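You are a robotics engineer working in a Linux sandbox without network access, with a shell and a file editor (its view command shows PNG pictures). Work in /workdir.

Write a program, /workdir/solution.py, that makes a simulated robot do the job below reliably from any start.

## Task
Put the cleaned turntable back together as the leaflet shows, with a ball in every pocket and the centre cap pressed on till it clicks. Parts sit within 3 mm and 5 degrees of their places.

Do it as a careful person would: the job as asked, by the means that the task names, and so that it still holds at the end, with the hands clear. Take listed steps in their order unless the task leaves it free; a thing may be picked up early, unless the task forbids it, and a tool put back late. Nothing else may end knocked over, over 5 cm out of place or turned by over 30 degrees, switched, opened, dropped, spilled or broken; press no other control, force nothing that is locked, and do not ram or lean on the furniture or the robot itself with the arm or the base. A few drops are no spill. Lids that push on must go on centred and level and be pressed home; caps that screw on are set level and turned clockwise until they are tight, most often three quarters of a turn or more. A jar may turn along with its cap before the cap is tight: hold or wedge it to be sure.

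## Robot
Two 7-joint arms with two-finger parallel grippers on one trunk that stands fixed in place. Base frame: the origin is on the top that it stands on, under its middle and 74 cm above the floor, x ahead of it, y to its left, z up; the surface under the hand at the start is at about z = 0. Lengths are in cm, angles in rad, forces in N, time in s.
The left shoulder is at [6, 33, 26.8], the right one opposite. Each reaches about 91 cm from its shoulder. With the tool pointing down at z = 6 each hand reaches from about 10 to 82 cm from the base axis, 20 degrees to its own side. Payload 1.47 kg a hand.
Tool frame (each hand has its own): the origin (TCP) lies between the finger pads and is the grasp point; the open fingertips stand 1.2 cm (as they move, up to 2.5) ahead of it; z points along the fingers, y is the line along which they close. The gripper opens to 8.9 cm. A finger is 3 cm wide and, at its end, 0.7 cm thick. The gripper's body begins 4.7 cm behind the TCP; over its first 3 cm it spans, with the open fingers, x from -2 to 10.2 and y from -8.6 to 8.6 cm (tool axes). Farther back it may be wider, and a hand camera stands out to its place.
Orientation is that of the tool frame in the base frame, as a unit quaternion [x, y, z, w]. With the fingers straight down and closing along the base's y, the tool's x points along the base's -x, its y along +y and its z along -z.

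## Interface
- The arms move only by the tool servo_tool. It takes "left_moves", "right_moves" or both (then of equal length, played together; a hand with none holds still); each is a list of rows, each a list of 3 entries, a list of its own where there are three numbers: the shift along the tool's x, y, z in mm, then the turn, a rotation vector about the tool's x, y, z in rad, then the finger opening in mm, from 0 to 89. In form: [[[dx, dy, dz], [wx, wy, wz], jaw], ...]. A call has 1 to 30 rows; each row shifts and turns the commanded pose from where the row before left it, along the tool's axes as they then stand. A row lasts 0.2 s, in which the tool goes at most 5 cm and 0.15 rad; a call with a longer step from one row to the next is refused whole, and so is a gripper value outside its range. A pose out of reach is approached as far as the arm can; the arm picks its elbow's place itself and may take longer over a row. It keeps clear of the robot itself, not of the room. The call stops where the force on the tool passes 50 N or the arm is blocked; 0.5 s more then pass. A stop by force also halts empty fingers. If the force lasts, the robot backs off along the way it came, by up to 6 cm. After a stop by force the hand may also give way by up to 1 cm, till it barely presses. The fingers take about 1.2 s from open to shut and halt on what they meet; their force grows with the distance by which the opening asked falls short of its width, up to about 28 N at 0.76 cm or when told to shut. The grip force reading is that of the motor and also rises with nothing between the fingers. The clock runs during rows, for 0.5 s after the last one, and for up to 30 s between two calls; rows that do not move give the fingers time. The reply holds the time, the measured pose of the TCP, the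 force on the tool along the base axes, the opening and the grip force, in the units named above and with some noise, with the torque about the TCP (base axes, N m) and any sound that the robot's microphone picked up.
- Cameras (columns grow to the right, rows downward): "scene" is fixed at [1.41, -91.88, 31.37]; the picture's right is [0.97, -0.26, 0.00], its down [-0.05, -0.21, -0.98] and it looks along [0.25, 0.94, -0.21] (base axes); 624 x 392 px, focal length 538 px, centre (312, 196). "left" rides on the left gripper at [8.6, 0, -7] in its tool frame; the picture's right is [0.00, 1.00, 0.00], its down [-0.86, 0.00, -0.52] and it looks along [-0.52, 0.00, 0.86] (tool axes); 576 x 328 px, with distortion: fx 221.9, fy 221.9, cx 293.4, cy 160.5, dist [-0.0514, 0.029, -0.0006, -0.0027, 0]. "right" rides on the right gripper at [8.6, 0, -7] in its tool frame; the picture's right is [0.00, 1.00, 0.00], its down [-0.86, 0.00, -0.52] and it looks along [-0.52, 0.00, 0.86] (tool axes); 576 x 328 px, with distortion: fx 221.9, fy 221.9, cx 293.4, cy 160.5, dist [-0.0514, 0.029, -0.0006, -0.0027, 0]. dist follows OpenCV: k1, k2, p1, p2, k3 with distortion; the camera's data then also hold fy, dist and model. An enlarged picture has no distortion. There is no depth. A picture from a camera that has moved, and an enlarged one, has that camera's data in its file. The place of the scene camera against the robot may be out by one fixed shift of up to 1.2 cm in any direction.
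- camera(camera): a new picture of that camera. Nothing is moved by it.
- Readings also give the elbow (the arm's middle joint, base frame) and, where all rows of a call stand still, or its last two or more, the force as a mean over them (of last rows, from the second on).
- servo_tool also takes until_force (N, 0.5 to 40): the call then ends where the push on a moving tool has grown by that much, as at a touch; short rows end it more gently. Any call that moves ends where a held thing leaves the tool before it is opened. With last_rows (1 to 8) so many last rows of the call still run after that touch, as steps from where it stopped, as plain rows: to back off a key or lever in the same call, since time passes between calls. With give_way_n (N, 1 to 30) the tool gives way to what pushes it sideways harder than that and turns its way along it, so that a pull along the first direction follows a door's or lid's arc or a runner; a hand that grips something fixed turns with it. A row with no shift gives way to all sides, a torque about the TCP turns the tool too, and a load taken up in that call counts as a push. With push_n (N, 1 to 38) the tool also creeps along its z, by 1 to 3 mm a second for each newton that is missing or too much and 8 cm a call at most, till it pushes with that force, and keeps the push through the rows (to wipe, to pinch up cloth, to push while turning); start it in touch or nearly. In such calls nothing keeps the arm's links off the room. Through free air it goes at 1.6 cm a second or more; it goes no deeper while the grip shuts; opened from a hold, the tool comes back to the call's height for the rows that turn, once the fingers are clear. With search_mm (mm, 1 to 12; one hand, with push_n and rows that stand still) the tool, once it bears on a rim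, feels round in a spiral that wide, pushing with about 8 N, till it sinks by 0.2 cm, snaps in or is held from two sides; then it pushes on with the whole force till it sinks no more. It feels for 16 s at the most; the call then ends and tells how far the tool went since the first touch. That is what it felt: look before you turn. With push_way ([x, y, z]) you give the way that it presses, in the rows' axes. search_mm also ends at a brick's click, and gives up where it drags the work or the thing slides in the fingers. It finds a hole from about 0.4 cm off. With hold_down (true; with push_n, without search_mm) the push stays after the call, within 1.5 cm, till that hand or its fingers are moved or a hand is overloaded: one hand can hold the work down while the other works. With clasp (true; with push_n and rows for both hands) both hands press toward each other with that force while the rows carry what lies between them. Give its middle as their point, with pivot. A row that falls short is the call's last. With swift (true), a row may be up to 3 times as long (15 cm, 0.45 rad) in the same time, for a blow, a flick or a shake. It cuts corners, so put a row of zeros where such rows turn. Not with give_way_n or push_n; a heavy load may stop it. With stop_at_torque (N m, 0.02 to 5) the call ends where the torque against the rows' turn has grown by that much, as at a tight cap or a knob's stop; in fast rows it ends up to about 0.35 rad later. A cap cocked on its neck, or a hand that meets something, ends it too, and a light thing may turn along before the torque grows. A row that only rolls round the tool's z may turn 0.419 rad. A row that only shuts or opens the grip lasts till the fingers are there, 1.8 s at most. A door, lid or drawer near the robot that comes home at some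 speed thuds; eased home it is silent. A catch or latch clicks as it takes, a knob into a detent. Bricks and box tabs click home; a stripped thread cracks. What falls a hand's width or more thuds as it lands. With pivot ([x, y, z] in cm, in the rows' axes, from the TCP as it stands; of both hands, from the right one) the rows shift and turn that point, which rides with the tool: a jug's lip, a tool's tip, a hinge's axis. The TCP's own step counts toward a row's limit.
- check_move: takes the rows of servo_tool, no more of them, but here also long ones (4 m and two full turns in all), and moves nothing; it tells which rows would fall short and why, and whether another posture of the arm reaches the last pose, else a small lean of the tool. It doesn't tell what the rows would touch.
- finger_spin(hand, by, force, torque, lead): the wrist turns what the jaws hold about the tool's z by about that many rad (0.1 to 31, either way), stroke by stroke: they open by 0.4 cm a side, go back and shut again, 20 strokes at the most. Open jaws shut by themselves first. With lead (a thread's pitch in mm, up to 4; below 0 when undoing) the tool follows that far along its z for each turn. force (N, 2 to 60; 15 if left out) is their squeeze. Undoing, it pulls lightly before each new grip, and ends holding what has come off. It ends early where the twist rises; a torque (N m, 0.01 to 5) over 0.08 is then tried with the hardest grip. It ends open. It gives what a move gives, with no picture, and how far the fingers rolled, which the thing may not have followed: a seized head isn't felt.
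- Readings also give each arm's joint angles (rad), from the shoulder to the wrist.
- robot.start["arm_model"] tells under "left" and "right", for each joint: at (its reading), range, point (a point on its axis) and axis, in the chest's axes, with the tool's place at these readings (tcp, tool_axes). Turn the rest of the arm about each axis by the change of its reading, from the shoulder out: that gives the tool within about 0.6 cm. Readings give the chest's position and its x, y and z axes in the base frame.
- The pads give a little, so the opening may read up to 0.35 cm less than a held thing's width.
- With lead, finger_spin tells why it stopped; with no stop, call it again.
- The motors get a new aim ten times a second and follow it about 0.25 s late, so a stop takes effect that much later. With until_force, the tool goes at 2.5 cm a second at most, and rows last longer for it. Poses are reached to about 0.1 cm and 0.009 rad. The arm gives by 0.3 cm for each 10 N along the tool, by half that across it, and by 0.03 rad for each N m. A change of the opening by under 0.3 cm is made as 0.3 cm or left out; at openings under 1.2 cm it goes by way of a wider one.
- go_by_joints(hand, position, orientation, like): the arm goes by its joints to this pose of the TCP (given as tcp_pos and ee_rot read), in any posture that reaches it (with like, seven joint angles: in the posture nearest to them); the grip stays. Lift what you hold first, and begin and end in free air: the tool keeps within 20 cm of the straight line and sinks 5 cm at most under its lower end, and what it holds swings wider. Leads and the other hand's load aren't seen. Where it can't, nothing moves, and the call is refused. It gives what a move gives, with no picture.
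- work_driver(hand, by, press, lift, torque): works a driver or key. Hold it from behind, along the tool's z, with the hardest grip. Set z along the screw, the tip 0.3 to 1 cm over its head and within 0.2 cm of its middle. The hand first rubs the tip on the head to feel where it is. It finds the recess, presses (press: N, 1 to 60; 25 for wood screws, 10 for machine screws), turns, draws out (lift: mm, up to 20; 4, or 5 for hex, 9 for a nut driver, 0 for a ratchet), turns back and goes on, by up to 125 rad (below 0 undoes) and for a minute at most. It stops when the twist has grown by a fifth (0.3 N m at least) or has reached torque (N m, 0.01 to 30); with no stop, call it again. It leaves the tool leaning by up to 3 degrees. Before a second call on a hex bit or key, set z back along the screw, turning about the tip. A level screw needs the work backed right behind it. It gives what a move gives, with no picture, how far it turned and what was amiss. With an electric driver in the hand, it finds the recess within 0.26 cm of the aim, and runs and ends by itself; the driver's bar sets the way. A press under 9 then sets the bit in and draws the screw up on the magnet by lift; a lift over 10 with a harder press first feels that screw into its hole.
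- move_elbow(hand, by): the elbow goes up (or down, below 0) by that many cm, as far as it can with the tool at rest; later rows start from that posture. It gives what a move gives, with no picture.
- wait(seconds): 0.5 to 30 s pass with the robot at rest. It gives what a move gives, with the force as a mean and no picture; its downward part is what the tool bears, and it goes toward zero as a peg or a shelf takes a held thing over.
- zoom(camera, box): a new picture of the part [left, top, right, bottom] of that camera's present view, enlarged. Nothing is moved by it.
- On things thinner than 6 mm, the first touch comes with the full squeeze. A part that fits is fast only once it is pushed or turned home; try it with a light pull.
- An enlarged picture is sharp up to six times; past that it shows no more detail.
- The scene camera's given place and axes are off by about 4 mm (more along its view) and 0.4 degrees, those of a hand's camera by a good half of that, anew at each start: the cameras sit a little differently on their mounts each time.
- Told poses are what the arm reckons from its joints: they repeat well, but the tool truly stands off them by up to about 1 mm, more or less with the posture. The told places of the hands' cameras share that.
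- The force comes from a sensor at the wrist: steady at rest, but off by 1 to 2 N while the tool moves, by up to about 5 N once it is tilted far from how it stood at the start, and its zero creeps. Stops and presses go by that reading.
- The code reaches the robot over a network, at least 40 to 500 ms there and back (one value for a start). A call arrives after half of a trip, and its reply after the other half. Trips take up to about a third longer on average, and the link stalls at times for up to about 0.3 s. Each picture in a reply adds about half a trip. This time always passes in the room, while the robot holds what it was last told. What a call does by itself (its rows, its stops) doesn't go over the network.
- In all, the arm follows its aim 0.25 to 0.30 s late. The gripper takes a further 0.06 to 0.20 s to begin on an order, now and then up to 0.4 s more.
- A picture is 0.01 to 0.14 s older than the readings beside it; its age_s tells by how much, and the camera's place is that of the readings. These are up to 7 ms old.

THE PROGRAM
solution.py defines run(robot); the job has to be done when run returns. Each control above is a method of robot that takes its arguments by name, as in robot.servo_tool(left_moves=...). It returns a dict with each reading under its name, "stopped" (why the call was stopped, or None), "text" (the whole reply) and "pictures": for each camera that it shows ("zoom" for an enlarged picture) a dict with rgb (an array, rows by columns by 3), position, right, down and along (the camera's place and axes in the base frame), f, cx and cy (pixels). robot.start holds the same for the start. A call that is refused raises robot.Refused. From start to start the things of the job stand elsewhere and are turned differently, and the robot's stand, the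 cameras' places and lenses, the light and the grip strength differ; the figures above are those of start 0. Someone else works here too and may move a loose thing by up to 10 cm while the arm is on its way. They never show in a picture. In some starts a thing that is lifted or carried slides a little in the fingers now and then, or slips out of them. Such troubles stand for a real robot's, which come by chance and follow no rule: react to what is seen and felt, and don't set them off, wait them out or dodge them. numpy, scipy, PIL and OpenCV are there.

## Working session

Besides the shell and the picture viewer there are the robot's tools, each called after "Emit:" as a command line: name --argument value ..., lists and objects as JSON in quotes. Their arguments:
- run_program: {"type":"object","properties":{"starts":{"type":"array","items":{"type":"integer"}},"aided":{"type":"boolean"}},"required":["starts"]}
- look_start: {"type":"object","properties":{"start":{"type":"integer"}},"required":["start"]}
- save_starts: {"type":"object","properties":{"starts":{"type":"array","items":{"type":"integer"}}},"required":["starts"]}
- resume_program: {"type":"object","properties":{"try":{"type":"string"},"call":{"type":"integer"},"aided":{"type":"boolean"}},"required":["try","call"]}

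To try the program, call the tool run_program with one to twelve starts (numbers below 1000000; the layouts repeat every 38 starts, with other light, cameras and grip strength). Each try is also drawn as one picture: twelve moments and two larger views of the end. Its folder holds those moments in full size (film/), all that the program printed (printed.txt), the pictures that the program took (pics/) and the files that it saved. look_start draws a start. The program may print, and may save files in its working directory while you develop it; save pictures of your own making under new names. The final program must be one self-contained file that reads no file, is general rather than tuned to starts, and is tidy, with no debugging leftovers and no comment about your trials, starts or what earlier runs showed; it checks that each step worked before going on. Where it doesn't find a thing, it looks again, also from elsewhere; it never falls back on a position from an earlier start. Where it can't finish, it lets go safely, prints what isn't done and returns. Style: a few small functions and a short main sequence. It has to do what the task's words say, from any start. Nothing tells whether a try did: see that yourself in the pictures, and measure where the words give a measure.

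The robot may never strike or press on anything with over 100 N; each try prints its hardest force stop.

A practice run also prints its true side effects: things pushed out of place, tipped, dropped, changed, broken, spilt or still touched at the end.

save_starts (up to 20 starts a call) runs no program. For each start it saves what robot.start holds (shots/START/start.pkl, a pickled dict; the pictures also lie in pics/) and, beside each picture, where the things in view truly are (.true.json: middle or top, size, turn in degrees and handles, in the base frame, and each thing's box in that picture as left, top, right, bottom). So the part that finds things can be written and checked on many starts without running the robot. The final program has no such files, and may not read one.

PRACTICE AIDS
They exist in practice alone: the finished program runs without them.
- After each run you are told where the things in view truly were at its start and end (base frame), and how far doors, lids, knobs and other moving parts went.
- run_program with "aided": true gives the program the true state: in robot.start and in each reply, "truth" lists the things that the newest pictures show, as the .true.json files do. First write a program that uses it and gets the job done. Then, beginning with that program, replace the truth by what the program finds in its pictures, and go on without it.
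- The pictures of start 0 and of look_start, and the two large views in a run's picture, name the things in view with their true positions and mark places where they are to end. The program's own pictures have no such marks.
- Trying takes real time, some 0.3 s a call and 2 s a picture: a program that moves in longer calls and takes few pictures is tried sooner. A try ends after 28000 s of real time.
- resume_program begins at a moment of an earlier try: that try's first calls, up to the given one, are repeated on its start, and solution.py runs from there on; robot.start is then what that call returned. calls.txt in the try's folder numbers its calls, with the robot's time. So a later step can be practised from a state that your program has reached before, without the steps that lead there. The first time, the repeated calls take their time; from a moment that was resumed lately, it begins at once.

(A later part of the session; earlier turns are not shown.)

```bash
cd /workdir; cat dev/s3.py
```

```text
# ---------------------------------------------------------------------------------- getting ready

def get_ready(bench):
    """Brings both arms into a roomy posture, finds the parts and calibrates the hand cameras."""
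    for arm in bench.arms:
        arm.shift(UP * (36 - arm.pos[2]))
    for arm in sorted(bench.arms, key=lambda arm: -arm.pos[1] * np.sign(arm.base[1])):
        arm.settle_posture(*arm.pose(np.sign(arm.base[1]) * 0.7, 32, 34, 0.0))
    while bench.axis is None:
        if bench.surveys == 3:
            raise Trouble("the foot is not to be seen")
        bench.survey()
    for arm in bench.arms[::-1]:
        calibrate(bench, arm)
    bench.note()


def calibrate(bench, arm):
    """Finds how the camera sits on the hand from views of the bare foot."""
    bench.make_way(arm)
    views, spots = [], []
    for height, twist, aside in ((25, -1.3, 0), (16, -1.3, 4), (16, 0, 0), (16, 1.3, -4), (25, 1.3, 0)):
        rot = facing(arm.bearing(bench.axis) + twist)
        bench.travel(arm, bench.axis + UP * height + rot[:, 1] * aside, rot)
        view = arm.look(bench.axis + UP * FOOT.height, 7.5)
        spot = recognise(view, FOOT.rims, bench.axis, 1.5)
        if spot is not None:
            views.append(view)
            spots.append(spot)
    if len(views) < 4:
        raise Trouble("the foot is not clearly seen from close by")
    arm.fix = mount_error(views, spots)


# ---------------------------------------------------------------------------------- taking and leaving

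def check_hold(arm):
    if arm.part and not arm.holds():
        raise Trouble(f"the {arm.part.name} has slipped")


def go(arm, poses, **how):
    there = arm.follow(poses, **how)
    check_hold(arm)
    if not there:
        raise Trouble(f"the {arm.side} arm was stopped on its way")


def approach(bench, ways, alone=True, **how):
    """Of the ways (cost, arm, poses), starts the cheapest that is in reach; returns its arm and poses."""
    options = sorted(((cost + extra, slack, arm, poses) for cost, arm, poses in ways
                      for slack, extra in ((0.8, 0), (0, 3))), key=lambda option: option[0])
    for _, slack, arm, poses in (option for option in options if option[0] < options[0][0] + 15):
        if alone and arm.part is None:
            bench.make_way(arm)
            if arm.elbow_sags():
                bench.park(arm)
        path = bench.route(arm, (arm.pos, arm.rot), poses[0], arm.outline())
        if arm.can_follow(path + poses[1:], slack):
            bench.blocked.append(poses[-1])
            go(arm, path, **how)
            bench.blocked.pop()
            return arm, poses
    bench.blocked += [(arm.pos, arm.rot) for arm in bench.arms if arm.part]
    raise Trouble("there is no way for a hand to get where it is needed")


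def effort(arm, pos, rot):
    """A cost for going to a pose: strain there, twist on the way, and a change of arms."""
    twist = arm.polar(pos, rot)[3] - arm.polar(arm.pos, arm.rot)[3]
    return arm.strain(pos, rot) + abs(twist) / 4 + arm.parked


def grip_point(part, spot, rot):
    """Where the TCP goes to take a part. A tilted hand takes it near the pads' lower corner."""
    lean = rot[2, 0]
    tip = spot + UP * (part.tip + abs(lean) / 4) + rot[:, 0] * np.clip(lean * 4.5, -0.9, 0.9)
    return tip - rot[:, 2] * tip_reach(part.grip)


def grip_ways(bench, part, spot, grips):
    """Ways down to the grips (arm, aim, orientation), the cheaper the better they keep clear of all else."""
    crowding, hand = bench.crowding(but=spot), hand_points(part.grip + 1.4)
    for arm, aim, rot in grips:
        pos = grip_point(part, aim, rot)
        cost = crowding(pos + hand @ rot.T) + arm.strain(pos, rot) + 6 * abs(rot[2, 0]) + 0.3 * arm.parked
        yield cost + bench.failures(pos, rot), arm, [(pos + UP * 6, rot), (pos, rot)]


def hover_over(bench, part, spot):
    """Brings the best placed hand over a loose part; returns its arm."""
    choices = itertools.product(bench.arms, TWISTS, (0, 0.2, -0.2, 0.4, -0.4, -0.6, -0.8))
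    grips = [(arm, spot, facing(arm.bearing(spot) + twist, tilt)) for arm, twist, tilt in choices]
    return approach(bench, grip_ways(bench, part, spot, grips), jaw=part.grip + 1.4)[0]


def sighted(bench, part, spot, sight):
    """Passes on what a close look at a loose part has found, and notes it if that was nothing."""
    if sight is None:
        bench.misses.append((part, spot))
        raise Trouble(f"the {part.name} is not where it was seen")
    return sight


def take(bench, arm, part, spot, goal):
    """Goes down to the goal, grips the part and lifts it a little. A disc may lean, and so lie higher."""
    arm.follow([(goal + UP * 5, arm.rot)])
    high = arm.feel(goal - arm.pos, 5)
    leans = part in (CAGE, RACE) and bool(arm.reply["stopped"])
    if high > (2.5 if leans else 0.3):
        bench.blocked.append((goal, arm.rot))
        raise Trouble(f"the fingers do not get down round the {part.name}")
    arm.set_jaw(0)
    arm.note_load(part, spot + UP * high * leans)
    arm.offset[1] = 0
    if not arm.holds():
        release(arm)
        raise Trouble(f"the fingers did not close on the {part.name}")
    go(arm, [(arm.pos + UP * 1.5, arm.rot)], step=0.8)
    if leans:
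        raise Trouble(f"the {part.name} has to be laid flat first")


def pick(bench, part, spot):
    """Takes a part off the table from above; returns the arm that holds it."""
    arm = hover_over(bench, part, spot)
    seen = sighted(bench, part, spot, arm.locate(part, spot, 1.5))
    take(bench, arm, part, seen, grip_point(part, seen, arm.rot))
    bench.forget(spot)
    return arm


def stand_up(bench, spot):
    """Takes the fallen bush near one end with a tilted hand, and sets it down turned by a right angle."""
    view = hover_over(bench, FALLEN, spot).look(spot + UP, 5)
    seen, heading = sighted(bench, FALLEN, spot, fallen_lie(view, spot))
    ways = []
    for tilts, along, extra in (((-0.85, 0.55), 0.9, 0), ((0, 0.2, -0.2, 0.4, -0.4), 0, 8)):
        grips = [(arm, seen + spokes(1, yaw)[0] * along * np.sign(tilt), facing(yaw, tilt))
                 for arm, yaw, tilt in itertools.product(bench.arms, (heading, heading + np.pi), tilts)]
        ways += [(cost + extra, arm, poses) for cost, arm, poses in grip_ways(bench, FALLEN, spot, grips)]
    arm, (_, (goal, rot)) = approach(bench, ways, jaw=FALLEN.grip + 1.4)
    take(bench, arm, FALLEN, seen, goal)
    bench.forget(spot)
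    if abs(rot[2, 0]) < 0.45:
        raise Trouble("the fallen bush has to be laid where there is more room first")
    arm.part = BUSH
    set_down(bench, arm, pitch=-np.sign(rot[2, 0]) * np.pi / 2)
    bench.park(arm)


def spun(arm, spot):
    """The orientations at a spot that differ from the present one only by a turn about the upright."""
    yaw = arm.bearing(arm.pos) + arm.polar(arm.pos, arm.rot)[3]
    return [turned(UP * (arm.bearing(spot) + twist - yaw)) @ arm.rot for twist in TWISTS]


def release(arm):
    """Opens the fingers and draws them back clear of the part."""
    wider, back = (2, 7) if arm.part is PLATTER else (0.8, 1.5)
    arm.set_jaw(max(arm.width, arm.part.grip) + wider)
    arm.part = None
    arm.shift(-arm.rot[:, 2] * back, step=1)


def set_down(bench, arm, pitch=0.0):
    """Stands the held part on a free patch of table, with the hand turned by pitch about its closing line."""
    part, grid = arm.part, bench.grid[::8, ::8]
    room = ndimage.distance_transform_edt(bench.heights() < 0)[::8, ::8] * bench.STEP - part.radius
    handy = (room > 3) & (apart(grid, bench.axis) > 20) & (abs(grid[..., 0] - 33) < 16) & (abs(grid[..., 1]) < 50)
    crowding, outline, ways = bench.crowding(), arm.outline(), []
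    for spot, spare in zip(grid[handy], room[handy]):
        for rot in spun(arm, spot)[::5] @ turned([0, pitch, 0]):
            pos, _ = arm.carrying_to(spot, rot)
            cost = crowding(pos + outline @ rot.T) + effort(arm, pos, rot) + apart(pos, arm.pos) / 20 + 10 / spare
            ways.append((cost, arm, [(pos + UP * 2, rot), (pos, rot)]))
    approach(bench, ways, step=2.5)
    arm.feel(-UP * 3, 4, step=0.2)
    bench.loose.insert(0, (part, arm.load_spot() * [1, 1, 0]))
    release(arm)


# ---------------------------------------------------------------------------------- on the foot

def viewpoint(bench, rot, height):
    """The pose from which the camera looks down on the turntable."""
    return bench.axis + UP * height - rot[:, 0] * [4, 4, 0], rot


def level_ways(bench, arms, poses_for):
    """Ways for a level hand over the turntable; poses_for gives their poses from the orientation."""
    ways = []
    for arm, twist in itertools.product(arms, TWISTS):
        poses = poses_for(facing(arm.bearing(bench.axis) + twist))
        ways.append((effort(arm, *poses[-1]), arm, poses))
    return ways


def inspect(bench):
    """Brings an empty hand's camera over the turntable; returns its arm."""
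    return approach(bench, level_ways(bench, bench.arms, lambda rot: [viewpoint(bench, rot, 18)]), jaw=7)[0]


def find_axis(bench, arm):
    """Measures anew where the turntable stands, by the part of it that shows best."""
    part = {BUSH: FOOT, BALL: CAGE, RACE: SPINDLE}.get(bench.mounted[-1], bench.mounted[-1])
    spot = arm.locate(part, bench.axis + UP * part.seat, 1.2)
    if spot is None:
        raise Trouble("the turntable is not where it was seen")
    bench.axis = spot * [1, 1, 0]


def slide_on(bench, arm):
    """Lets the held part down the axis, feeling round for the way in if it is stopped too soon."""
    part = arm.part
    enough, goal = WAY_DOWN[part]
    arm.follow([arm.carrying_to(bench.axis + UP * height, arm.rot) for height in (arm.load_spot()[2], 12)], step=1)
    arm.feel(UP * (goal - 0.1 - arm.load_spot()[2]), 5, step=0.15)
    check_hold(arm)
    if arm.load_spot()[2] > enough:
        arm.push(9, search_mm=5)
        check_hold(arm)
        if arm.load_spot()[2] > enough and "sank" not in (arm.reply["stopped"] or ""):
            arm.shift(UP * 2, step=1)
            raise Trouble(f"the {part.name} does not go on")


def put_on(bench, part, spot):
    """Fetches a part and slides it onto the spindle."""
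    arm = pick(bench, part, spot)
    ways = []
    for rot in spun(arm, bench.axis):
        poses = [arm.carrying_to(place, rot) for place in (viewpoint(bench, rot, 12.8)[0], bench.axis + UP * part.seat)]
        ways.append((effort(arm, *poses[-1]), arm, poses))
    approach(bench, ways, step=2.5)
    find_axis(bench, arm)
    slide_on(bench, arm)
    release(arm)


def press_home(bench, part):
    """Presses on a part with the fingertips, as hard as is needed, till it is felt to be home."""
    home, jaw = part.seat + part.face, 0 if part is CAP else 3.9

    def poses_for(rot):
        return [(bench.axis + UP * (height + tip_reach(jaw)), rot) for height in (13, home)]

    arm, _ = approach(bench, level_ways(bench, bench.arms, poses_for), jaw=jaw)
    arm.set_jaw(jaw)
    arm.feel(UP * (home - 0.1 - arm.tip_height()), 4, step=0.3)
    force, rock = 8, 0.0
    for _ in range(14):
        before = arm.tip_height()
        arm.push(force, rock, **({"pivot": [0, 0, 2.4]} if rock else {"give_way_n": 2}))
        error = arm.tip_height() - home
        if error < -0.25 or error < 0.18 and (part is not CAP or bench.heard("snap")):
            break
        if before - arm.tip_height() < 0.3:
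            force, rock = min(38, force + 6), 0.05 * (force == 38 and not rock)
    if part is CAP:
        arm.push(20, give_way_n=2)
    arm.shift(UP * 2, jaw=jaw + 0.8, step=1)
    if abs(error) > 0.25:
        raise Trouble(f"the {part.name} is not felt at its seat")


def count_balls(bench):
    """Looks which of the cage's pockets are still empty."""
    arm = inspect(bench)
    find_axis(bench, arm)
    middle = bench.axis + UP * CAGE.seat
    view = arm.look(middle, 6)
    way = spokes(160)
    yellow = view.sample(view.image @ YELLOW, (middle + way * POCKET_CIRCLE + UP * 0.3)[None])[0]
    wave = (way[:, 0] + 1j * way[:, 1]) ** POCKETS
    phase = np.angle(np.nansum((np.nanmean(yellow) - yellow) * wave)) / POCKETS
    bench.pockets = [spot for spot in middle + spokes(POCKETS, phase) * POCKET_CIRCLE if not has_ball(view, spot)]
    bench.mounted = [FOOT, BUSH, CAGE] + [BALL] * (POCKETS - len(bench.pockets))


def put_ball(bench, _, spot):
    """Fetches a ball and lets it down into an empty pocket, with the fingers clear of its neighbours."""
    arm = pick(bench, BALL, spot)
    ways = []
    for pocket, flip, tilt in itertools.product(bench.pockets, (0, np.pi), (0, 0.2, -0.2)):
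        rot = facing(np.arctan2(*(pocket - bench.axis)[1::-1]) + flip, tilt)
        poses = [arm.carrying_to(pocket + UP * height, rot) for height in (2.5, 0.3 + abs(tilt))]
        ways.append((effort(arm, *poses[1]) + 8 * abs(tilt) + apart(pocket, spot) / 8, arm, poses))
    _, (_, (pos, _)) = approach(bench, ways, step=2.5)
    left = arm.feel(pos - arm.pos, 4, step=0.2)
    check_hold(arm)
    if left > 0.4:
        raise Trouble("the ball does not go into its pocket")
    release(arm)


# ---------------------------------------------------------------------------------- the platter

def rim_grip(spot, heading, side, tipped, dip, width, depth):
    """The pose with the lower finger that far under the rim of the platter, tipped on its hub."""
    ahead = spokes(1, heading)[0]
    rot = facing(heading - side * np.pi / 2, 0, side * (np.pi / 2 - dip))
    rim = spot + ahead * (3.5 - 13.5 * np.cos(tipped) + 2 * np.sin(tipped))
    rim = rim + UP * (13.5 * np.sin(tipped) + 2 * np.cos(tipped) - 0.1)
    normal = ahead * np.sin(dip) + UP * np.cos(dip)
    return rim + rot[:, 2] * (depth - tip_reach(width)) + normal * width / 2, rot


def rim_poses(spot, heading, side):
    """Over the rim, before it, under it, with the rim raised, and with the platter lifted level."""
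    under, rot = rim_grip(spot, heading, side, 0, 0.385, 8.9, 2.1)
    before = under - spokes(1, heading)[0] * 3
    raised = rim_grip(spot, heading, side, 0.26, 0.26, 1.6, 3.5)
    level = rim_grip(spot + UP * 6.5, heading, side, 0, 0, 1.0, 3.5)
    return [(before + UP * 5, rot), (before, rot), (under, rot), raised, level]


def carry_poses(bench, arm, spot, heading, side, swing):
    """The platter's way to over the spindle: low at first, clear of the arm's base, swinging round evenly."""
    shares = np.linspace(0, 1, 9)[1:]
    spots = spot + np.outer(shares, bench.axis - spot)
    spots += (spots - arm.base) * np.maximum(0, 21.5 / apart(spots, arm.base) - 1)[:, None]
    spots[:, 2] = np.interp(apart(spots, bench.axis), [19, 27], [12.5, 6.5])
    return [rim_grip(place, heading + swing * share, side, 0, 0, 1.0, 3.5) for share, place in zip(shares, spots)]


def posture_cost(bench, arm, poses):
    """A cost for a way on which the forearm comes near things, or a joint near its stop or has to race."""
    postures, forearm = arm.rehearse(bench.route(arm, (arm.pos, arm.rot), poses[0], arm.outline()) + poses[1:])
    low, high = arm.model["range"].T
    spare = np.minimum(postures - low, high - postures).min()
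    near = max(bench.gauge(7.5)(forearm), 10 - forearm[:, 2].min())
    return 5 * max(0, near) + 40 * max(0, 0.3 - spare) + 20 * max(0, abs(np.diff(postures, axis=0)).max() - 0.22)


def rim_ways(bench, arm, spot, seen):
    """Ways to come at the platter's rim, each with the way on from there to its seat."""
    crowding, hand, ways = bench.crowding(but=spot), hand_points(8.9), []
    for side, heading in itertools.product((1, -1), np.arange(24) * np.pi / 12):
        poses = rim_poses(seen, heading, side)
        cost = sum(crowding(pos + hand @ rot.T) for pos, rot in poses[1:3])
        cost += arm.strain(*poses[2]) + bench.failures(*poses[2])
        pos, rot = poses[-1]
        laden = np.vstack([hand_points(1.0), (seen + UP * 6.5 + part_points(PLATTER) - pos) @ rot])
        for swing in np.linspace(-2, 2, 9):
            carry = carry_poses(bench, arm, seen, heading, side, swing)
            seated = carry[-1][0] - UP * 4.6, carry[-1][1]
            worst = max(crowding(pos + laden @ rot.T) + arm.strain(pos, rot) for pos, rot in carry[1::2])
            ways.append((cost + worst + abs(swing) / 3, poses + carry + [seated]))
    for cost, poses in sorted(ways, key=lambda way: way[0])[:90]:
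        yield cost + posture_cost(bench, arm, poses), arm, poses


def pick_platter(bench, arm, spot):
    """Slides a finger under the platter's rim and pinches it; returns the poses that lead to the spindle."""
    ways = []
    for twist in TWISTS:
        rot = facing(arm.bearing(spot) + twist)
        pose = spot + UP * 22 + rot[:, 0] * 2, rot
        ways.append((effort(arm, *pose), arm, [pose]))
    approach(bench, ways, alone=False, jaw=8.9)
    seen = sighted(bench, PLATTER, spot, arm.locate(PLATTER, spot, 1.5))
    _, poses = approach(bench, rim_ways(bench, arm, spot, seen), alone=False)
    over, before, under, raised, level, *carry = arm.way_back = poses[:-1]
    for start, (pos, _) in ((over, before), (before, under)):
        if arm.feel(pos - arm.pos, 6) > 0.4:
            arm.follow([start], step=1)
            bench.blocked.append(under)
            raise Trouble("the finger met something on its way under the platter")
    arm.follow([raised], jaw=1.6, step=0.3, turn=0.01)
    arm.set_jaw(0)
    arm.part, arm.offset = PLATTER, (seen + UP * 8 - level[0]) @ level[1]
    check_hold(arm)
    bench.forget(spot)
    go(arm, [level], step=0.6, turn=0.04)
    return carry


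def put_back_platter(_, arm):
    """Takes the platter back by the way it came."""
    over, before, under, raised, *carry = arm.way_back
    nearest = np.argmin([np.linalg.norm(pos - arm.pos) for pos, _ in carry])
    if arm.follow(carry[nearest::-1], step=2, turn=0.08):
        arm.follow([raised], step=0.4, turn=0.03)
        arm.part = None
        arm.set_jaw(1.6)
        arm.follow([under], jaw=8.9, step=0.3, turn=0.01)
        arm.follow([before, over], step=1)


def put_platter(bench, _, spot):
    """The hand on the platter's side brings it by its rim, while the other one watches from above."""
    arm, watcher = bench.arms[::1 if spot[1] > bench.axis[1] else -1]
    approach(bench, level_ways(bench, [watcher], lambda rot: [(bench.axis + UP * 29 - rot[:, 0], rot)]), jaw=8.9)
    find_axis(bench, watcher)
    for pose in pick_platter(bench, arm, spot):
        go(arm, [pose], step=0.5, turn=0.03, until_force=6)
    seen = watcher.locate(PLATTER, arm.load_spot(), 2)
    if seen is None:
        raise Trouble("the platter is not seen over the spindle")
    arm.note_load(PLATTER, seen)
    slide_on(bench, arm)
    release(arm)


# ---------------------------------------------------------------------------------- the job

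def check_seat(bench, part):
    """Makes sure that the part is home, and notes it as mounted."""
    if part is BALL:
        before = bench.lacks(BALL)
        count_balls(bench)
        if 0 < before <= bench.lacks(BALL):
            raise Trouble("no more pockets are filled than before")
        return
    if part in (BUSH, CAP):
        mark = SPINDLE if part is BUSH else CAP
        if inspect(bench).locate(mark, bench.axis + UP * mark.seat, 0.8) is None:
            raise Trouble(f"the {part.name} is not seen on the spindle")
    if part is not BUSH:
        press_home(bench, part)
    if part is CAP and not bench.heard("snap"):
        raise Trouble("the cap did not click")
    bench.mounted.append(part)


def mount(bench, part):
    """Mounts one such part. One that is not on the table may have got onto the turntable already."""
    cap = bench.find(CAP)
    if part is PLATTER and cap is not None and apart(cap, bench.axis) < PLATTER.radius + 5:
        set_down(bench, pick(bench, CAP, cap))
    if part is BUSH and bench.find(FALLEN) is not None:
        stand_up(bench, bench.find(FALLEN))
    if part is BALL and not bench.pockets:
        count_balls(bench)
    spot = bench.find(part)
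    if spot is not None and bench.lacks(part):
        {BALL: put_ball, PLATTER: put_platter}.get(part, put_on)(bench, part, spot)
    check_seat(bench, part)


def let_go(bench):
    """Puts down what the hands hold and parks them."""
    for arm in sorted(bench.arms, key=Arm.laden):
        if arm.laden():
            with contextlib.suppress(Trouble):
                (put_back_platter if arm.part is PLATTER else set_down)(bench, arm)
        if arm.laden():
            arm.feel(-UP * arm.load_spot()[2], 4)
        if arm.part:
            release(arm)
        bench.park(arm)


def persist(bench, step, *args):
    """Tries a step till it works; after a trouble it frees the hands and looks over the table anew."""
    for tries_left in range(7, -1, -1):
        try:
            return step(bench, *args)
        except Trouble as trouble:
            if not tries_left:
                raise
            print(f"Once more, as {trouble}.")
        let_go(bench)
        bench.survey()


def run(robot):
    warnings.simplefilter("ignore", RuntimeWarning)
    bench = Bench(robot)
    try:
        get_ready(bench)
        for part in ORDER:
            while bench.lacks(part):
                persist(bench, mount, part)
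        print("The turntable is together, and its cap has clicked.")
    except (Trouble, robot.Refused) as trouble:
        print(f"Stopped, as {trouble}. Not mounted:", ", ".join(part.name for part in ORDER if bench.lacks(part)))
    let_go(bench)
```

```bash
cd /workdir; cat dev/s2.py
```

```text
# ---------------------------------------------------------------------------------- arms

def rows_between(start, poses, jaws, step, turn=0.14):
    """Servo rows from the pose `start` through the poses, while the opening goes through jaws."""
    rows, (pos, rot) = [], start
    for (next_pos, next_rot), jaw, next_jaw in zip(poses, jaws, jaws[1:]):
        shift, spin = next_pos - pos, turn_of(rot.T @ next_rot)
        count = int(max(np.linalg.norm(shift) / step, np.linalg.norm(spin) / turn)) + 1
        for opening in np.linspace(jaw, next_jaw, count + 1)[1:]:
            rows.append([(rot.T @ shift * 10 / count).tolist(), (spin / count).tolist(), float(opening * 10)])
            rot = rot @ turned(spin / count)
        pos = next_pos
    return rows


class Arm:
    """One arm: pos and rot are its commanded pose, tcp and axes the measured one."""

    def __init__(self, robot, side):
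        self.robot, self.side = robot, side
        self.model = {key: np.array(value) for key, value in robot.start["arm_model"][side].items()}
        self.base = self.model["point"][0] * [1, 1, 0]
        self.fix = np.zeros(6)
        self.jaw, self.parked, self.heard = 8.9, False, ""
        self.part, self.offset = None, None  # what it holds, and that part's middle in the tool frame
        self.way_back = None  # the poses by which it took the platter
        self.read(robot.start, trust=1)
        self.first = View(robot.start["pictures"][side], self.fix), self.tcp, self.axes

    def read(self, reply, trust=0.3):
        self.reply = reply
        self.heard += reply.get("heard") or ""
        self.tcp = np.array(reply[f"{self.side}_tcp_pos"])
        self.axes = Rotation.from_quat(reply[f"{self.side}_ee_rot"]).as_matrix()
        self.angles = np.array(reply[f"{self.side}_joint angles"])
        self.width = reply[f"{self.side}_width"]
        if trust == 1:
            self.pos, self.rot = self.tcp, self.axes
        self.pos = self.pos + trust * (self.tcp - self.pos)
        self.rot = self.rot @ turned(trust * turn_of(self.rot.T @ self.axes))

    def servo(self, rows, **guard):
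        return self.robot.servo_tool(**{f"{self.side}_moves": rows}, **guard)

    def short_of_aim(self, reply):
        return np.linalg.norm(reply[f"{self.side}_tcp_pos"] - self.pos) > 0.6

    def follow(self, poses, jaw=None, step=4.5, turn=0.14, **guard):
        """Goes through the poses in free air; tells whether it got there."""
        jaws = np.linspace(self.jaw, self.jaw if jaw is None else jaw, len(poses) + 1)
        rows = rows_between((self.pos, self.rot), poses, jaws, step, turn)
        self.jaw, self.parked = jaws[-1], False
        for first in range(0, len(rows), 30):
            reply = self.servo(rows[first:first + 30], **guard)
            if reply["stopped"]:
                break
        self.pos, self.rot = poses[-1]
        if not reply["stopped"] and self.short_of_aim(reply):
            reply = self.robot.wait(seconds=1)
        there = not (reply["stopped"] or self.short_of_aim(reply))
        self.read(reply, trust=0.3 if there else 1)
        return there

    def shift(self, by, **how):
        return self.follow([(self.pos + by, self.rot)], **how)

    def feel(self, by, force, step=0.4):
        """Goes straight on till it is pushed back with that force; returns the way that is left."""
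        length = np.linalg.norm(by)
        rows = rows_between((self.pos, self.rot), [(self.pos + by, self.rot)], [self.jaw] * 2,
                            max(step, length / 29))
        self.read(self.servo(rows, until_force=force), trust=0)
        gone = (self.tcp - self.pos) @ by / length
        self.pos = self.pos + by * (gone / length if self.reply["stopped"] else 1)
        return length - gone

    def push(self, force, rock=0.0, **how):
        """Pushes down with that force for some seconds, while the hand rocks round by that angle."""
        lean = np.tile(spokes(8), (3, 1)) * rock * np.hanning(24)[:, None] ** 0.3
        rows = [[[0, 0, 0], turn.tolist(), self.jaw * 10] for turn in np.diff(lean, axis=0)]
        self.read(self.servo(rows, push_n=force, push_way=(-UP @ self.rot).tolist(), **how), trust=1)

    def tip_height(self):
        return self.tcp[2] + self.axes[2, 2] * tip_reach(self.width)

    def set_jaw(self, opening):
        self.jaw = opening
        self.read(self.servo([[[0, 0, 0], [0, 0, 0], opening * 10]]), trust=0)

    def can_follow(self, poses, slack=0.0):
        """Whether the poses are in reach, also if they lay that much nearer to the robot and to either side."""
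        for aside in {slack, -slack}:
            shifted = [(pos + [-slack, aside, 0], rot) for pos, rot in poses]
            rows = rows_between((self.pos, self.rot), shifted, [self.jaw] * (len(poses) + 1), np.inf, np.inf)
            try:
                if "short" in self.robot.check_move(**{f"{self.side}_moves": rows})["text"]:
                    return False
            except self.robot.Refused:
                return False
        return True

    def joints(self, angles):
        """The joints' points and axes, and the tool's pose, at these joint angles."""
        model, pos, rot = self.model, np.array(self.robot.start["chest position"]), np.eye(3)
        points, axes = [], []
        for point, axis, turn in zip(model["point"], model["axis"], angles - model["at"]):
            points.append(pos + rot @ point)
            axes.append(rot @ axis)
            rot = rot @ turned(turn * axis)
            pos = points[-1] - rot @ point
        return np.array(points), np.array(axes), pos + rot @ model["tcp"], rot @ model["tool_axes"].T

    def rehearse(self, poses):
        """The joint angles and the forearm's points along the poses, as the servo takes the least joint motion."""
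        pos, rot, postures, forearm = self.pos, self.rot, [self.angles], []
        for shift, spin, _ in rows_between((pos, rot), poses, [0] * (len(poses) + 1), 3):
            pos, rot = pos + rot @ shift / 10, rot @ turned(spin)
            points, axes, tcp, tool = self.joints(postures[-1])
            rates = np.vstack([np.cross(axes, tcp - points).T / 100, axes.T])
            lag = np.concatenate([(pos - tcp) / 100, turn_of(rot @ tool.T)])
            postures.append(postures[-1] + rates.T @ np.linalg.solve(rates @ rates.T + 1e-4 * np.eye(6), lag))
            forearm.append(np.linspace(points[3], points[5], 6))
        return np.array(postures), np.vstack(forearm)

    def elbow_sags(self):
        return abs(np.sin(self.angles[1]) * np.sin(self.angles[2])) > 0.55

    def bearing(self, pos):
        return np.arctan2(pos[1] - self.base[1], pos[0] - self.base[0])

    def polar(self, pos, rot):
        """A pose as bearing and distance from the arm's base, height, twist, tilt and roll."""
        yaw, tilt, roll = Rotation.from_matrix(rot @ FLIP).as_euler("ZYX")
        twist = (yaw - self.bearing(pos) + np.pi) % (2 * np.pi) - np.pi
        return np.array([self.bearing(pos), apart(pos, self.base), pos[2], twist, tilt, roll])

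    def pose(self, bearing, distance, height, twist, tilt=0.0, roll=0.0):
        return self.base + spokes(1, bearing)[0] * distance + UP * height, facing(bearing + twist, tilt, roll)

    def strain(self, pos, rot):
        """A cost that grows as the wrist comes near either arm's base, goes far out or twists toward its stop."""
        own, other = apart(pos - 27 * rot[:, 2], [self.base, self.base * [1, -1, 0]])
        cramp = max(0, 26 - own) / 3 + max(0, 22 - other) + max(0, own - 58) / 4
        return cramp + (self.polar(pos, rot)[3] / 2.6) ** 4

    def settle_posture(self, pos, rot):
        """Goes by the joints to a pose high over the table, with the elbow straight up, if there is such a way."""
        bearing, _, _, twist, _, _ = self.polar(pos, rot)
        sense = np.sign(self.model["axis"][0, 2])
        like = [float(sense * bearing), -0.5, 0, 2.1, 0, 1.5, float(-sense * twist)]
        with contextlib.suppress(self.robot.Refused):
            self.read(self.robot.go_by_joints(hand=self.side, position=pos.tolist(), like=like,
                                              orientation=Rotation.from_matrix(rot).as_quat().tolist()), trust=1)

    def holds(self):
        return self.part is not None and abs(self.width - self.part.grip + 0.1) < 0.4

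    def laden(self):
        """Whether the part is still between the fingers, even if it has shifted there."""
        return self.part is not None and self.width > 0.3

    def load_spot(self):
        return self.tcp + self.axes @ self.offset - UP * self.part.height / 2

    def note_load(self, part, spot):
        self.part, self.offset = part, (spot + UP * part.height / 2 - self.tcp) @ self.axes

    def carrying_to(self, spot, rot):
        """The pose that brings the held part to the spot."""
        return spot + UP * self.part.height / 2 - rot @ self.offset, rot

    def outline(self):
        """Points of the hand and of what it holds, in the tool frame."""
        load = [(self.load_spot() + part_points(self.part) - self.tcp) @ self.axes] if self.part else []
        return np.vstack([hand_points(max(self.width, self.jaw))] + load)

    def look(self, at=None, radius=0.0):
        """A picture, enlarged round a point if one is given, with the fingers left out."""
        if at is None:
            picture = self.robot.camera(camera=self.side)["pictures"][self.side]
        else:
            first, pos, rot = self.first
            pixels = first.pixels(pos + (at + spokes(16) * radius - self.tcp) @ self.axes @ rot.T)
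            size = first.image.shape[1::-1]
            low = np.clip(pixels.min(0), 0, np.subtract(size, 40))
            high = np.clip(pixels.max(0), low + 40, size)
            picture = self.robot.zoom(camera=self.side, box=[int(v) for v in (*low, *high)])["pictures"]["zoom"]
        view = View(picture, self.fix)
        for box in finger_boxes(self.width):
            view.blank(self.tcp + filled(box, np.inf) @ self.axes.T)
        return view

    def locate(self, part, guess, slack):
        """Looks closely for a part that is not in this hand; returns its spot or None."""
        view = self.look(guess + UP * part.rims[0].far, part.radius + slack + 0.5)
        if self.part:
            view.blank(self.load_spot() + part_points(self.part) * [1.05, 1.05, 1])
        return recognise(view, part.rims, guess, slack)


# ---------------------------------------------------------------------------------- the table

class Bench:
    """What stands where, and how the arms get about between it."""
    LOW, HIGH, STEP = np.array([-10.0, -85.0]), np.array([80.0, 85.0]), 0.5

    def __init__(self, robot):
        self.arms = [Arm(robot, side) for side in ("left", "right")]
        self.grid = mesh(self.LOW, self.HIGH, self.STEP)
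        self.clutter = np.zeros(self.grid.shape[:2])
        self.wall = np.inf  # how far ahead it stands
        self.axis = None  # the foot's spot
        self.mounted = [FOOT]
        self.loose = []  # (part, spot), the likeliest first
        self.misses = []  # (part, spot) where a close look did not find it
        self.blocked = []  # gripping poses that led nowhere
        self.pockets = []  # the spots of the empty pockets
        self.views = []  # (arm, view) of the last survey
        self.surveys = 0

    def survey(self):
        """Looks over the whole table, from other places each time, and notes what is where."""
        self.views, self.pockets, shift = [], [], [0, -7, 5, -3][self.surveys % 4]
        self.surveys += 1
        for arm in self.arms:
            self.make_way(arm)
            side = np.sign(arm.base[1])
            for y, yaw in ((45, -1), (45, 1), (12, 1), (12, -1)):
                pos = np.array([36 + shift, side * (y + abs(shift)), 35])
                self.travel(arm, pos, facing(side * yaw * np.pi / 2), jaw=8.9)
                self.views.append((arm, arm.look()))
        self.note()

    def note(self):
        """Works out from the survey's views where the wall, the foot and all else stand."""
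        for arm, view in self.views:
            view.correct(arm.fix)
        views = [view for _, view in self.views]
        self.wall = wall_line(views, self.grid[self.grid[:, 0, 0] > 50])
        grid = mesh(self.LOW, self.HIGH, self.STEP / 2)
        score = likeness(views, FOOT.rims, grid)
        if score.max() > 0.36 and PLATTER not in self.mounted:
            self.axis = grid[np.unravel_index(score.argmax(), score.shape)]
        if self.axis is not None:
            self.note_things(views, grid)

    def note_things(self, views, grid):
        """Notes the broad parts first, then what else is in the way, and the small parts in the room that is left."""
        free = (apart(grid, self.axis) > 7.5) & (apart(grid, [0, 0, 0]) > 6)
        free &= (grid[..., 0] > -4) & (grid[..., 0] < self.wall)
        for arm in self.arms:
            free &= apart(grid, arm.base) > 7
        self.loose = []
        self.note_parts(views, (CAGE, PLATTER, RACE), grid, free)
        open_table = free & (apart(grid, self.axis) > max(part.radius for part in self.mounted))
        leaflet = leaflet_heights(views, self.grid, apart(self.grid, self.axis) < 45)
        rest = ndimage.binary_erosion(open_table[::2, ::2] & (leaflet == 0), iterations=5, border_value=1)
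        self.clutter = np.maximum(leaflet, as_blocks(bulk(views, self.grid) * rest))
        free &= np.kron(ndimage.maximum_filter(self.clutter, 3), np.ones((2, 2))) == 0
        self.note_parts(views, (CAP,), grid, free)
        if self.lacks(BUSH):
            self.note_bush(views, grid, free)
        self.note_parts(views, (BALL,), grid, free)

    def note_parts(self, views, parts, grid, free):
        """Notes the likeliest free places for those of the parts that are lacking; these are then free no more."""
        for part in filter(self.lacks, parts):
            vote, least = {BALL: (glint_votes, 0.2), FALLEN: (bar_votes, 0.45)}.get(part, (rim_votes, 0.2))
            score = likeness(views, part.rims, grid, vote)
            for missed, spot in self.misses:
                score[(apart(grid, spot) < 1.5) & (missed is part)] *= 0.6
            for _ in range(self.lacks(part)):
                best = np.unravel_index((score * free).argmax(), free.shape)
                if score[best] > least:
                    self.loose.append((part, grid[best]))
                    free &= apart(grid, grid[best]) > max(part.radius + 0.7, 2.4)

    def note_bush(self, views, grid, free):
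        """Once dropped, the bush may stand or lie on the table or on any broad part."""
        tops = [(grid + UP * part.face, (apart(grid, spot) > 1.4) & (apart(grid, spot) < part.radius + 0.7))
                for part, spot in [(FOOT, self.axis)] + self.loose if part is not CAP]
        for part, (places, area) in itertools.product((BUSH, FALLEN), [(grid, free)] + tops):
            self.note_parts(views, (part,), places, area)
            if self.find(part) is not None:
                return

    def lacks(self, part):
        """How many such parts are still to be mounted."""
        return (POCKETS if part is BALL else 1) - self.mounted.count(part)

    def find(self, part):
        """Where such a part was seen on the table, or None."""
        return next((spot for kind, spot in self.loose if kind is part), None)

    def forget(self, spot):
        self.loose = [(part, other) for part, other in self.loose if other is not spot]

    def heights(self, but=None):
        """A map of how high things stand, without the loose part at the spot `but`."""
        heights = np.select([self.grid[..., 0] >= self.wall, self.clutter > 0], [30.0, self.clutter], -9.0)
        discs = [(spot, part.radius, part.height) for part, spot in self.loose if spot is not but]
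        discs += [(np.zeros(3), 5.0, 5.0)] + [(arm.base, 8.0, 15.0) for arm in self.arms]  # the robot's post and arms
        if self.axis is not None:
            discs += [(self.axis, part.radius, part.seat + part.height) for part in self.mounted[1:]]
            discs += [(self.axis, 7.5, 2.0), (self.axis, 6.0, FOOT.height), (self.axis, 0.6, SPINDLE.height)]
        for spot, radius, height in discs:
            heights[(apart(self.grid, spot) < radius + 0.2) & (heights < height)] = height
        return heights

    def gauge(self, margin, but=None):
        """A function that tells by how much points must rise to clear all things by the margin."""
        size = 2 * round(margin / self.STEP) + 1
        heights = cv2.dilate(self.heights(but), cv2.getStructuringElement(cv2.MORPH_ELLIPSE, (size, size)))

        def rise(points):
            cells = np.clip(np.rint((points[:, :2] - self.LOW) / self.STEP), 0, np.subtract(heights.shape, 1))
            return (heights[tuple(cells.astype(int).T)] + margin - points[:, 2]).max()

        return rise

    def crowding(self, but=None):
        """A function that gives a cost for how near points come to things."""
        gauges = [(self.gauge(margin, but), weight) for margin, weight in ((0, 8), (0.5, 4), (1, 2), (2.5, 1))]
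        return lambda points: sum(weight * np.log1p(max(0, rise(points))) for rise, weight in gauges)

    def failures(self, pos, rot):
        """A cost for the times that a gripping pose like this one has led nowhere."""
        return 9 * sum(apart(pos, at) < 3 and np.linalg.norm(turn_of(rot.T @ was)) < 0.3 for at, was in self.blocked)

    def route(self, arm, start, end, outline):
        """Poses that lead round the arm's base, over all things and short of the wall; a load stays low."""
        way = np.linspace(arm.polar(*start), arm.polar(*end), 25) * [1, 1, 0, 1, 1, 1]
        places, rots = map(np.array, zip(*[arm.pose(*stage) for stage in way]))
        fronts = places[:, 0] + (rots[:, 0] @ outline.T).max(1)
        places[:, 0] -= np.maximum(0, fronts - max(self.wall - 6, fronts[0], fronts[-1]))
        rise, bodies = self.gauge(1.5 if arm.part else 2.0), places[:, None] + outline @ rots.transpose(0, 2, 1)
        needs = [max(rise(points), 1.5 - points[:, 2].min()) for points in bodies]
        places[:, 2] = ndimage.maximum_filter(needs, 5) if arm.part else max(start[0][2], end[0][2], *needs)
        return list(zip(places, rots))[::2 if arm.part else 4] + [end]

    def travel(self, arm, pos, rot, **how):
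        return arm.follow(self.route(arm, (arm.pos, arm.rot), (pos, rot), arm.outline()), **how)

    def rise(self, arm, height):
        """Takes a hand up to a height, by a sidestep where it cannot go straight up; tells whether it got there."""
        outline, needs = arm.outline() @ arm.rot.T, self.gauge(1.0)
        for aside in np.vstack([0 * UP, spokes(8) * 6, spokes(8) * 14]):
            lift = max(0, *(needs(arm.pos + aside * share + outline) for share in (0.3, 0.6, 1)))
            steps = UP * lift, UP * lift + aside, UP * max(lift, height - arm.pos[2]) + aside
            path = [(arm.pos + by, arm.rot) for by in steps]
            if arm.can_follow(path) and arm.follow(path):
                return True
        return False

    def park(self, arm):
        """Takes an arm out to its side and straightens its posture."""
        goal = arm.pose(np.sign(arm.base[1]) * 1.5, 42, 34, 0.0)
        if not arm.parked and self.rise(arm, 34):
            path = self.route(arm, (arm.pos, arm.rot), goal, arm.outline())
            if not (arm.can_follow(path) and arm.follow(path)) or abs(arm.angles[2]) > 0.3:
                arm.settle_posture(*goal)
            arm.parked = True

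    def make_way(self, busy):
        """Parks the other arm."""
        self.park(next(arm for arm in self.arms if arm is not busy))

    def heard(self, sound):
        return any(sound in arm.heard for arm in self.arms)
```

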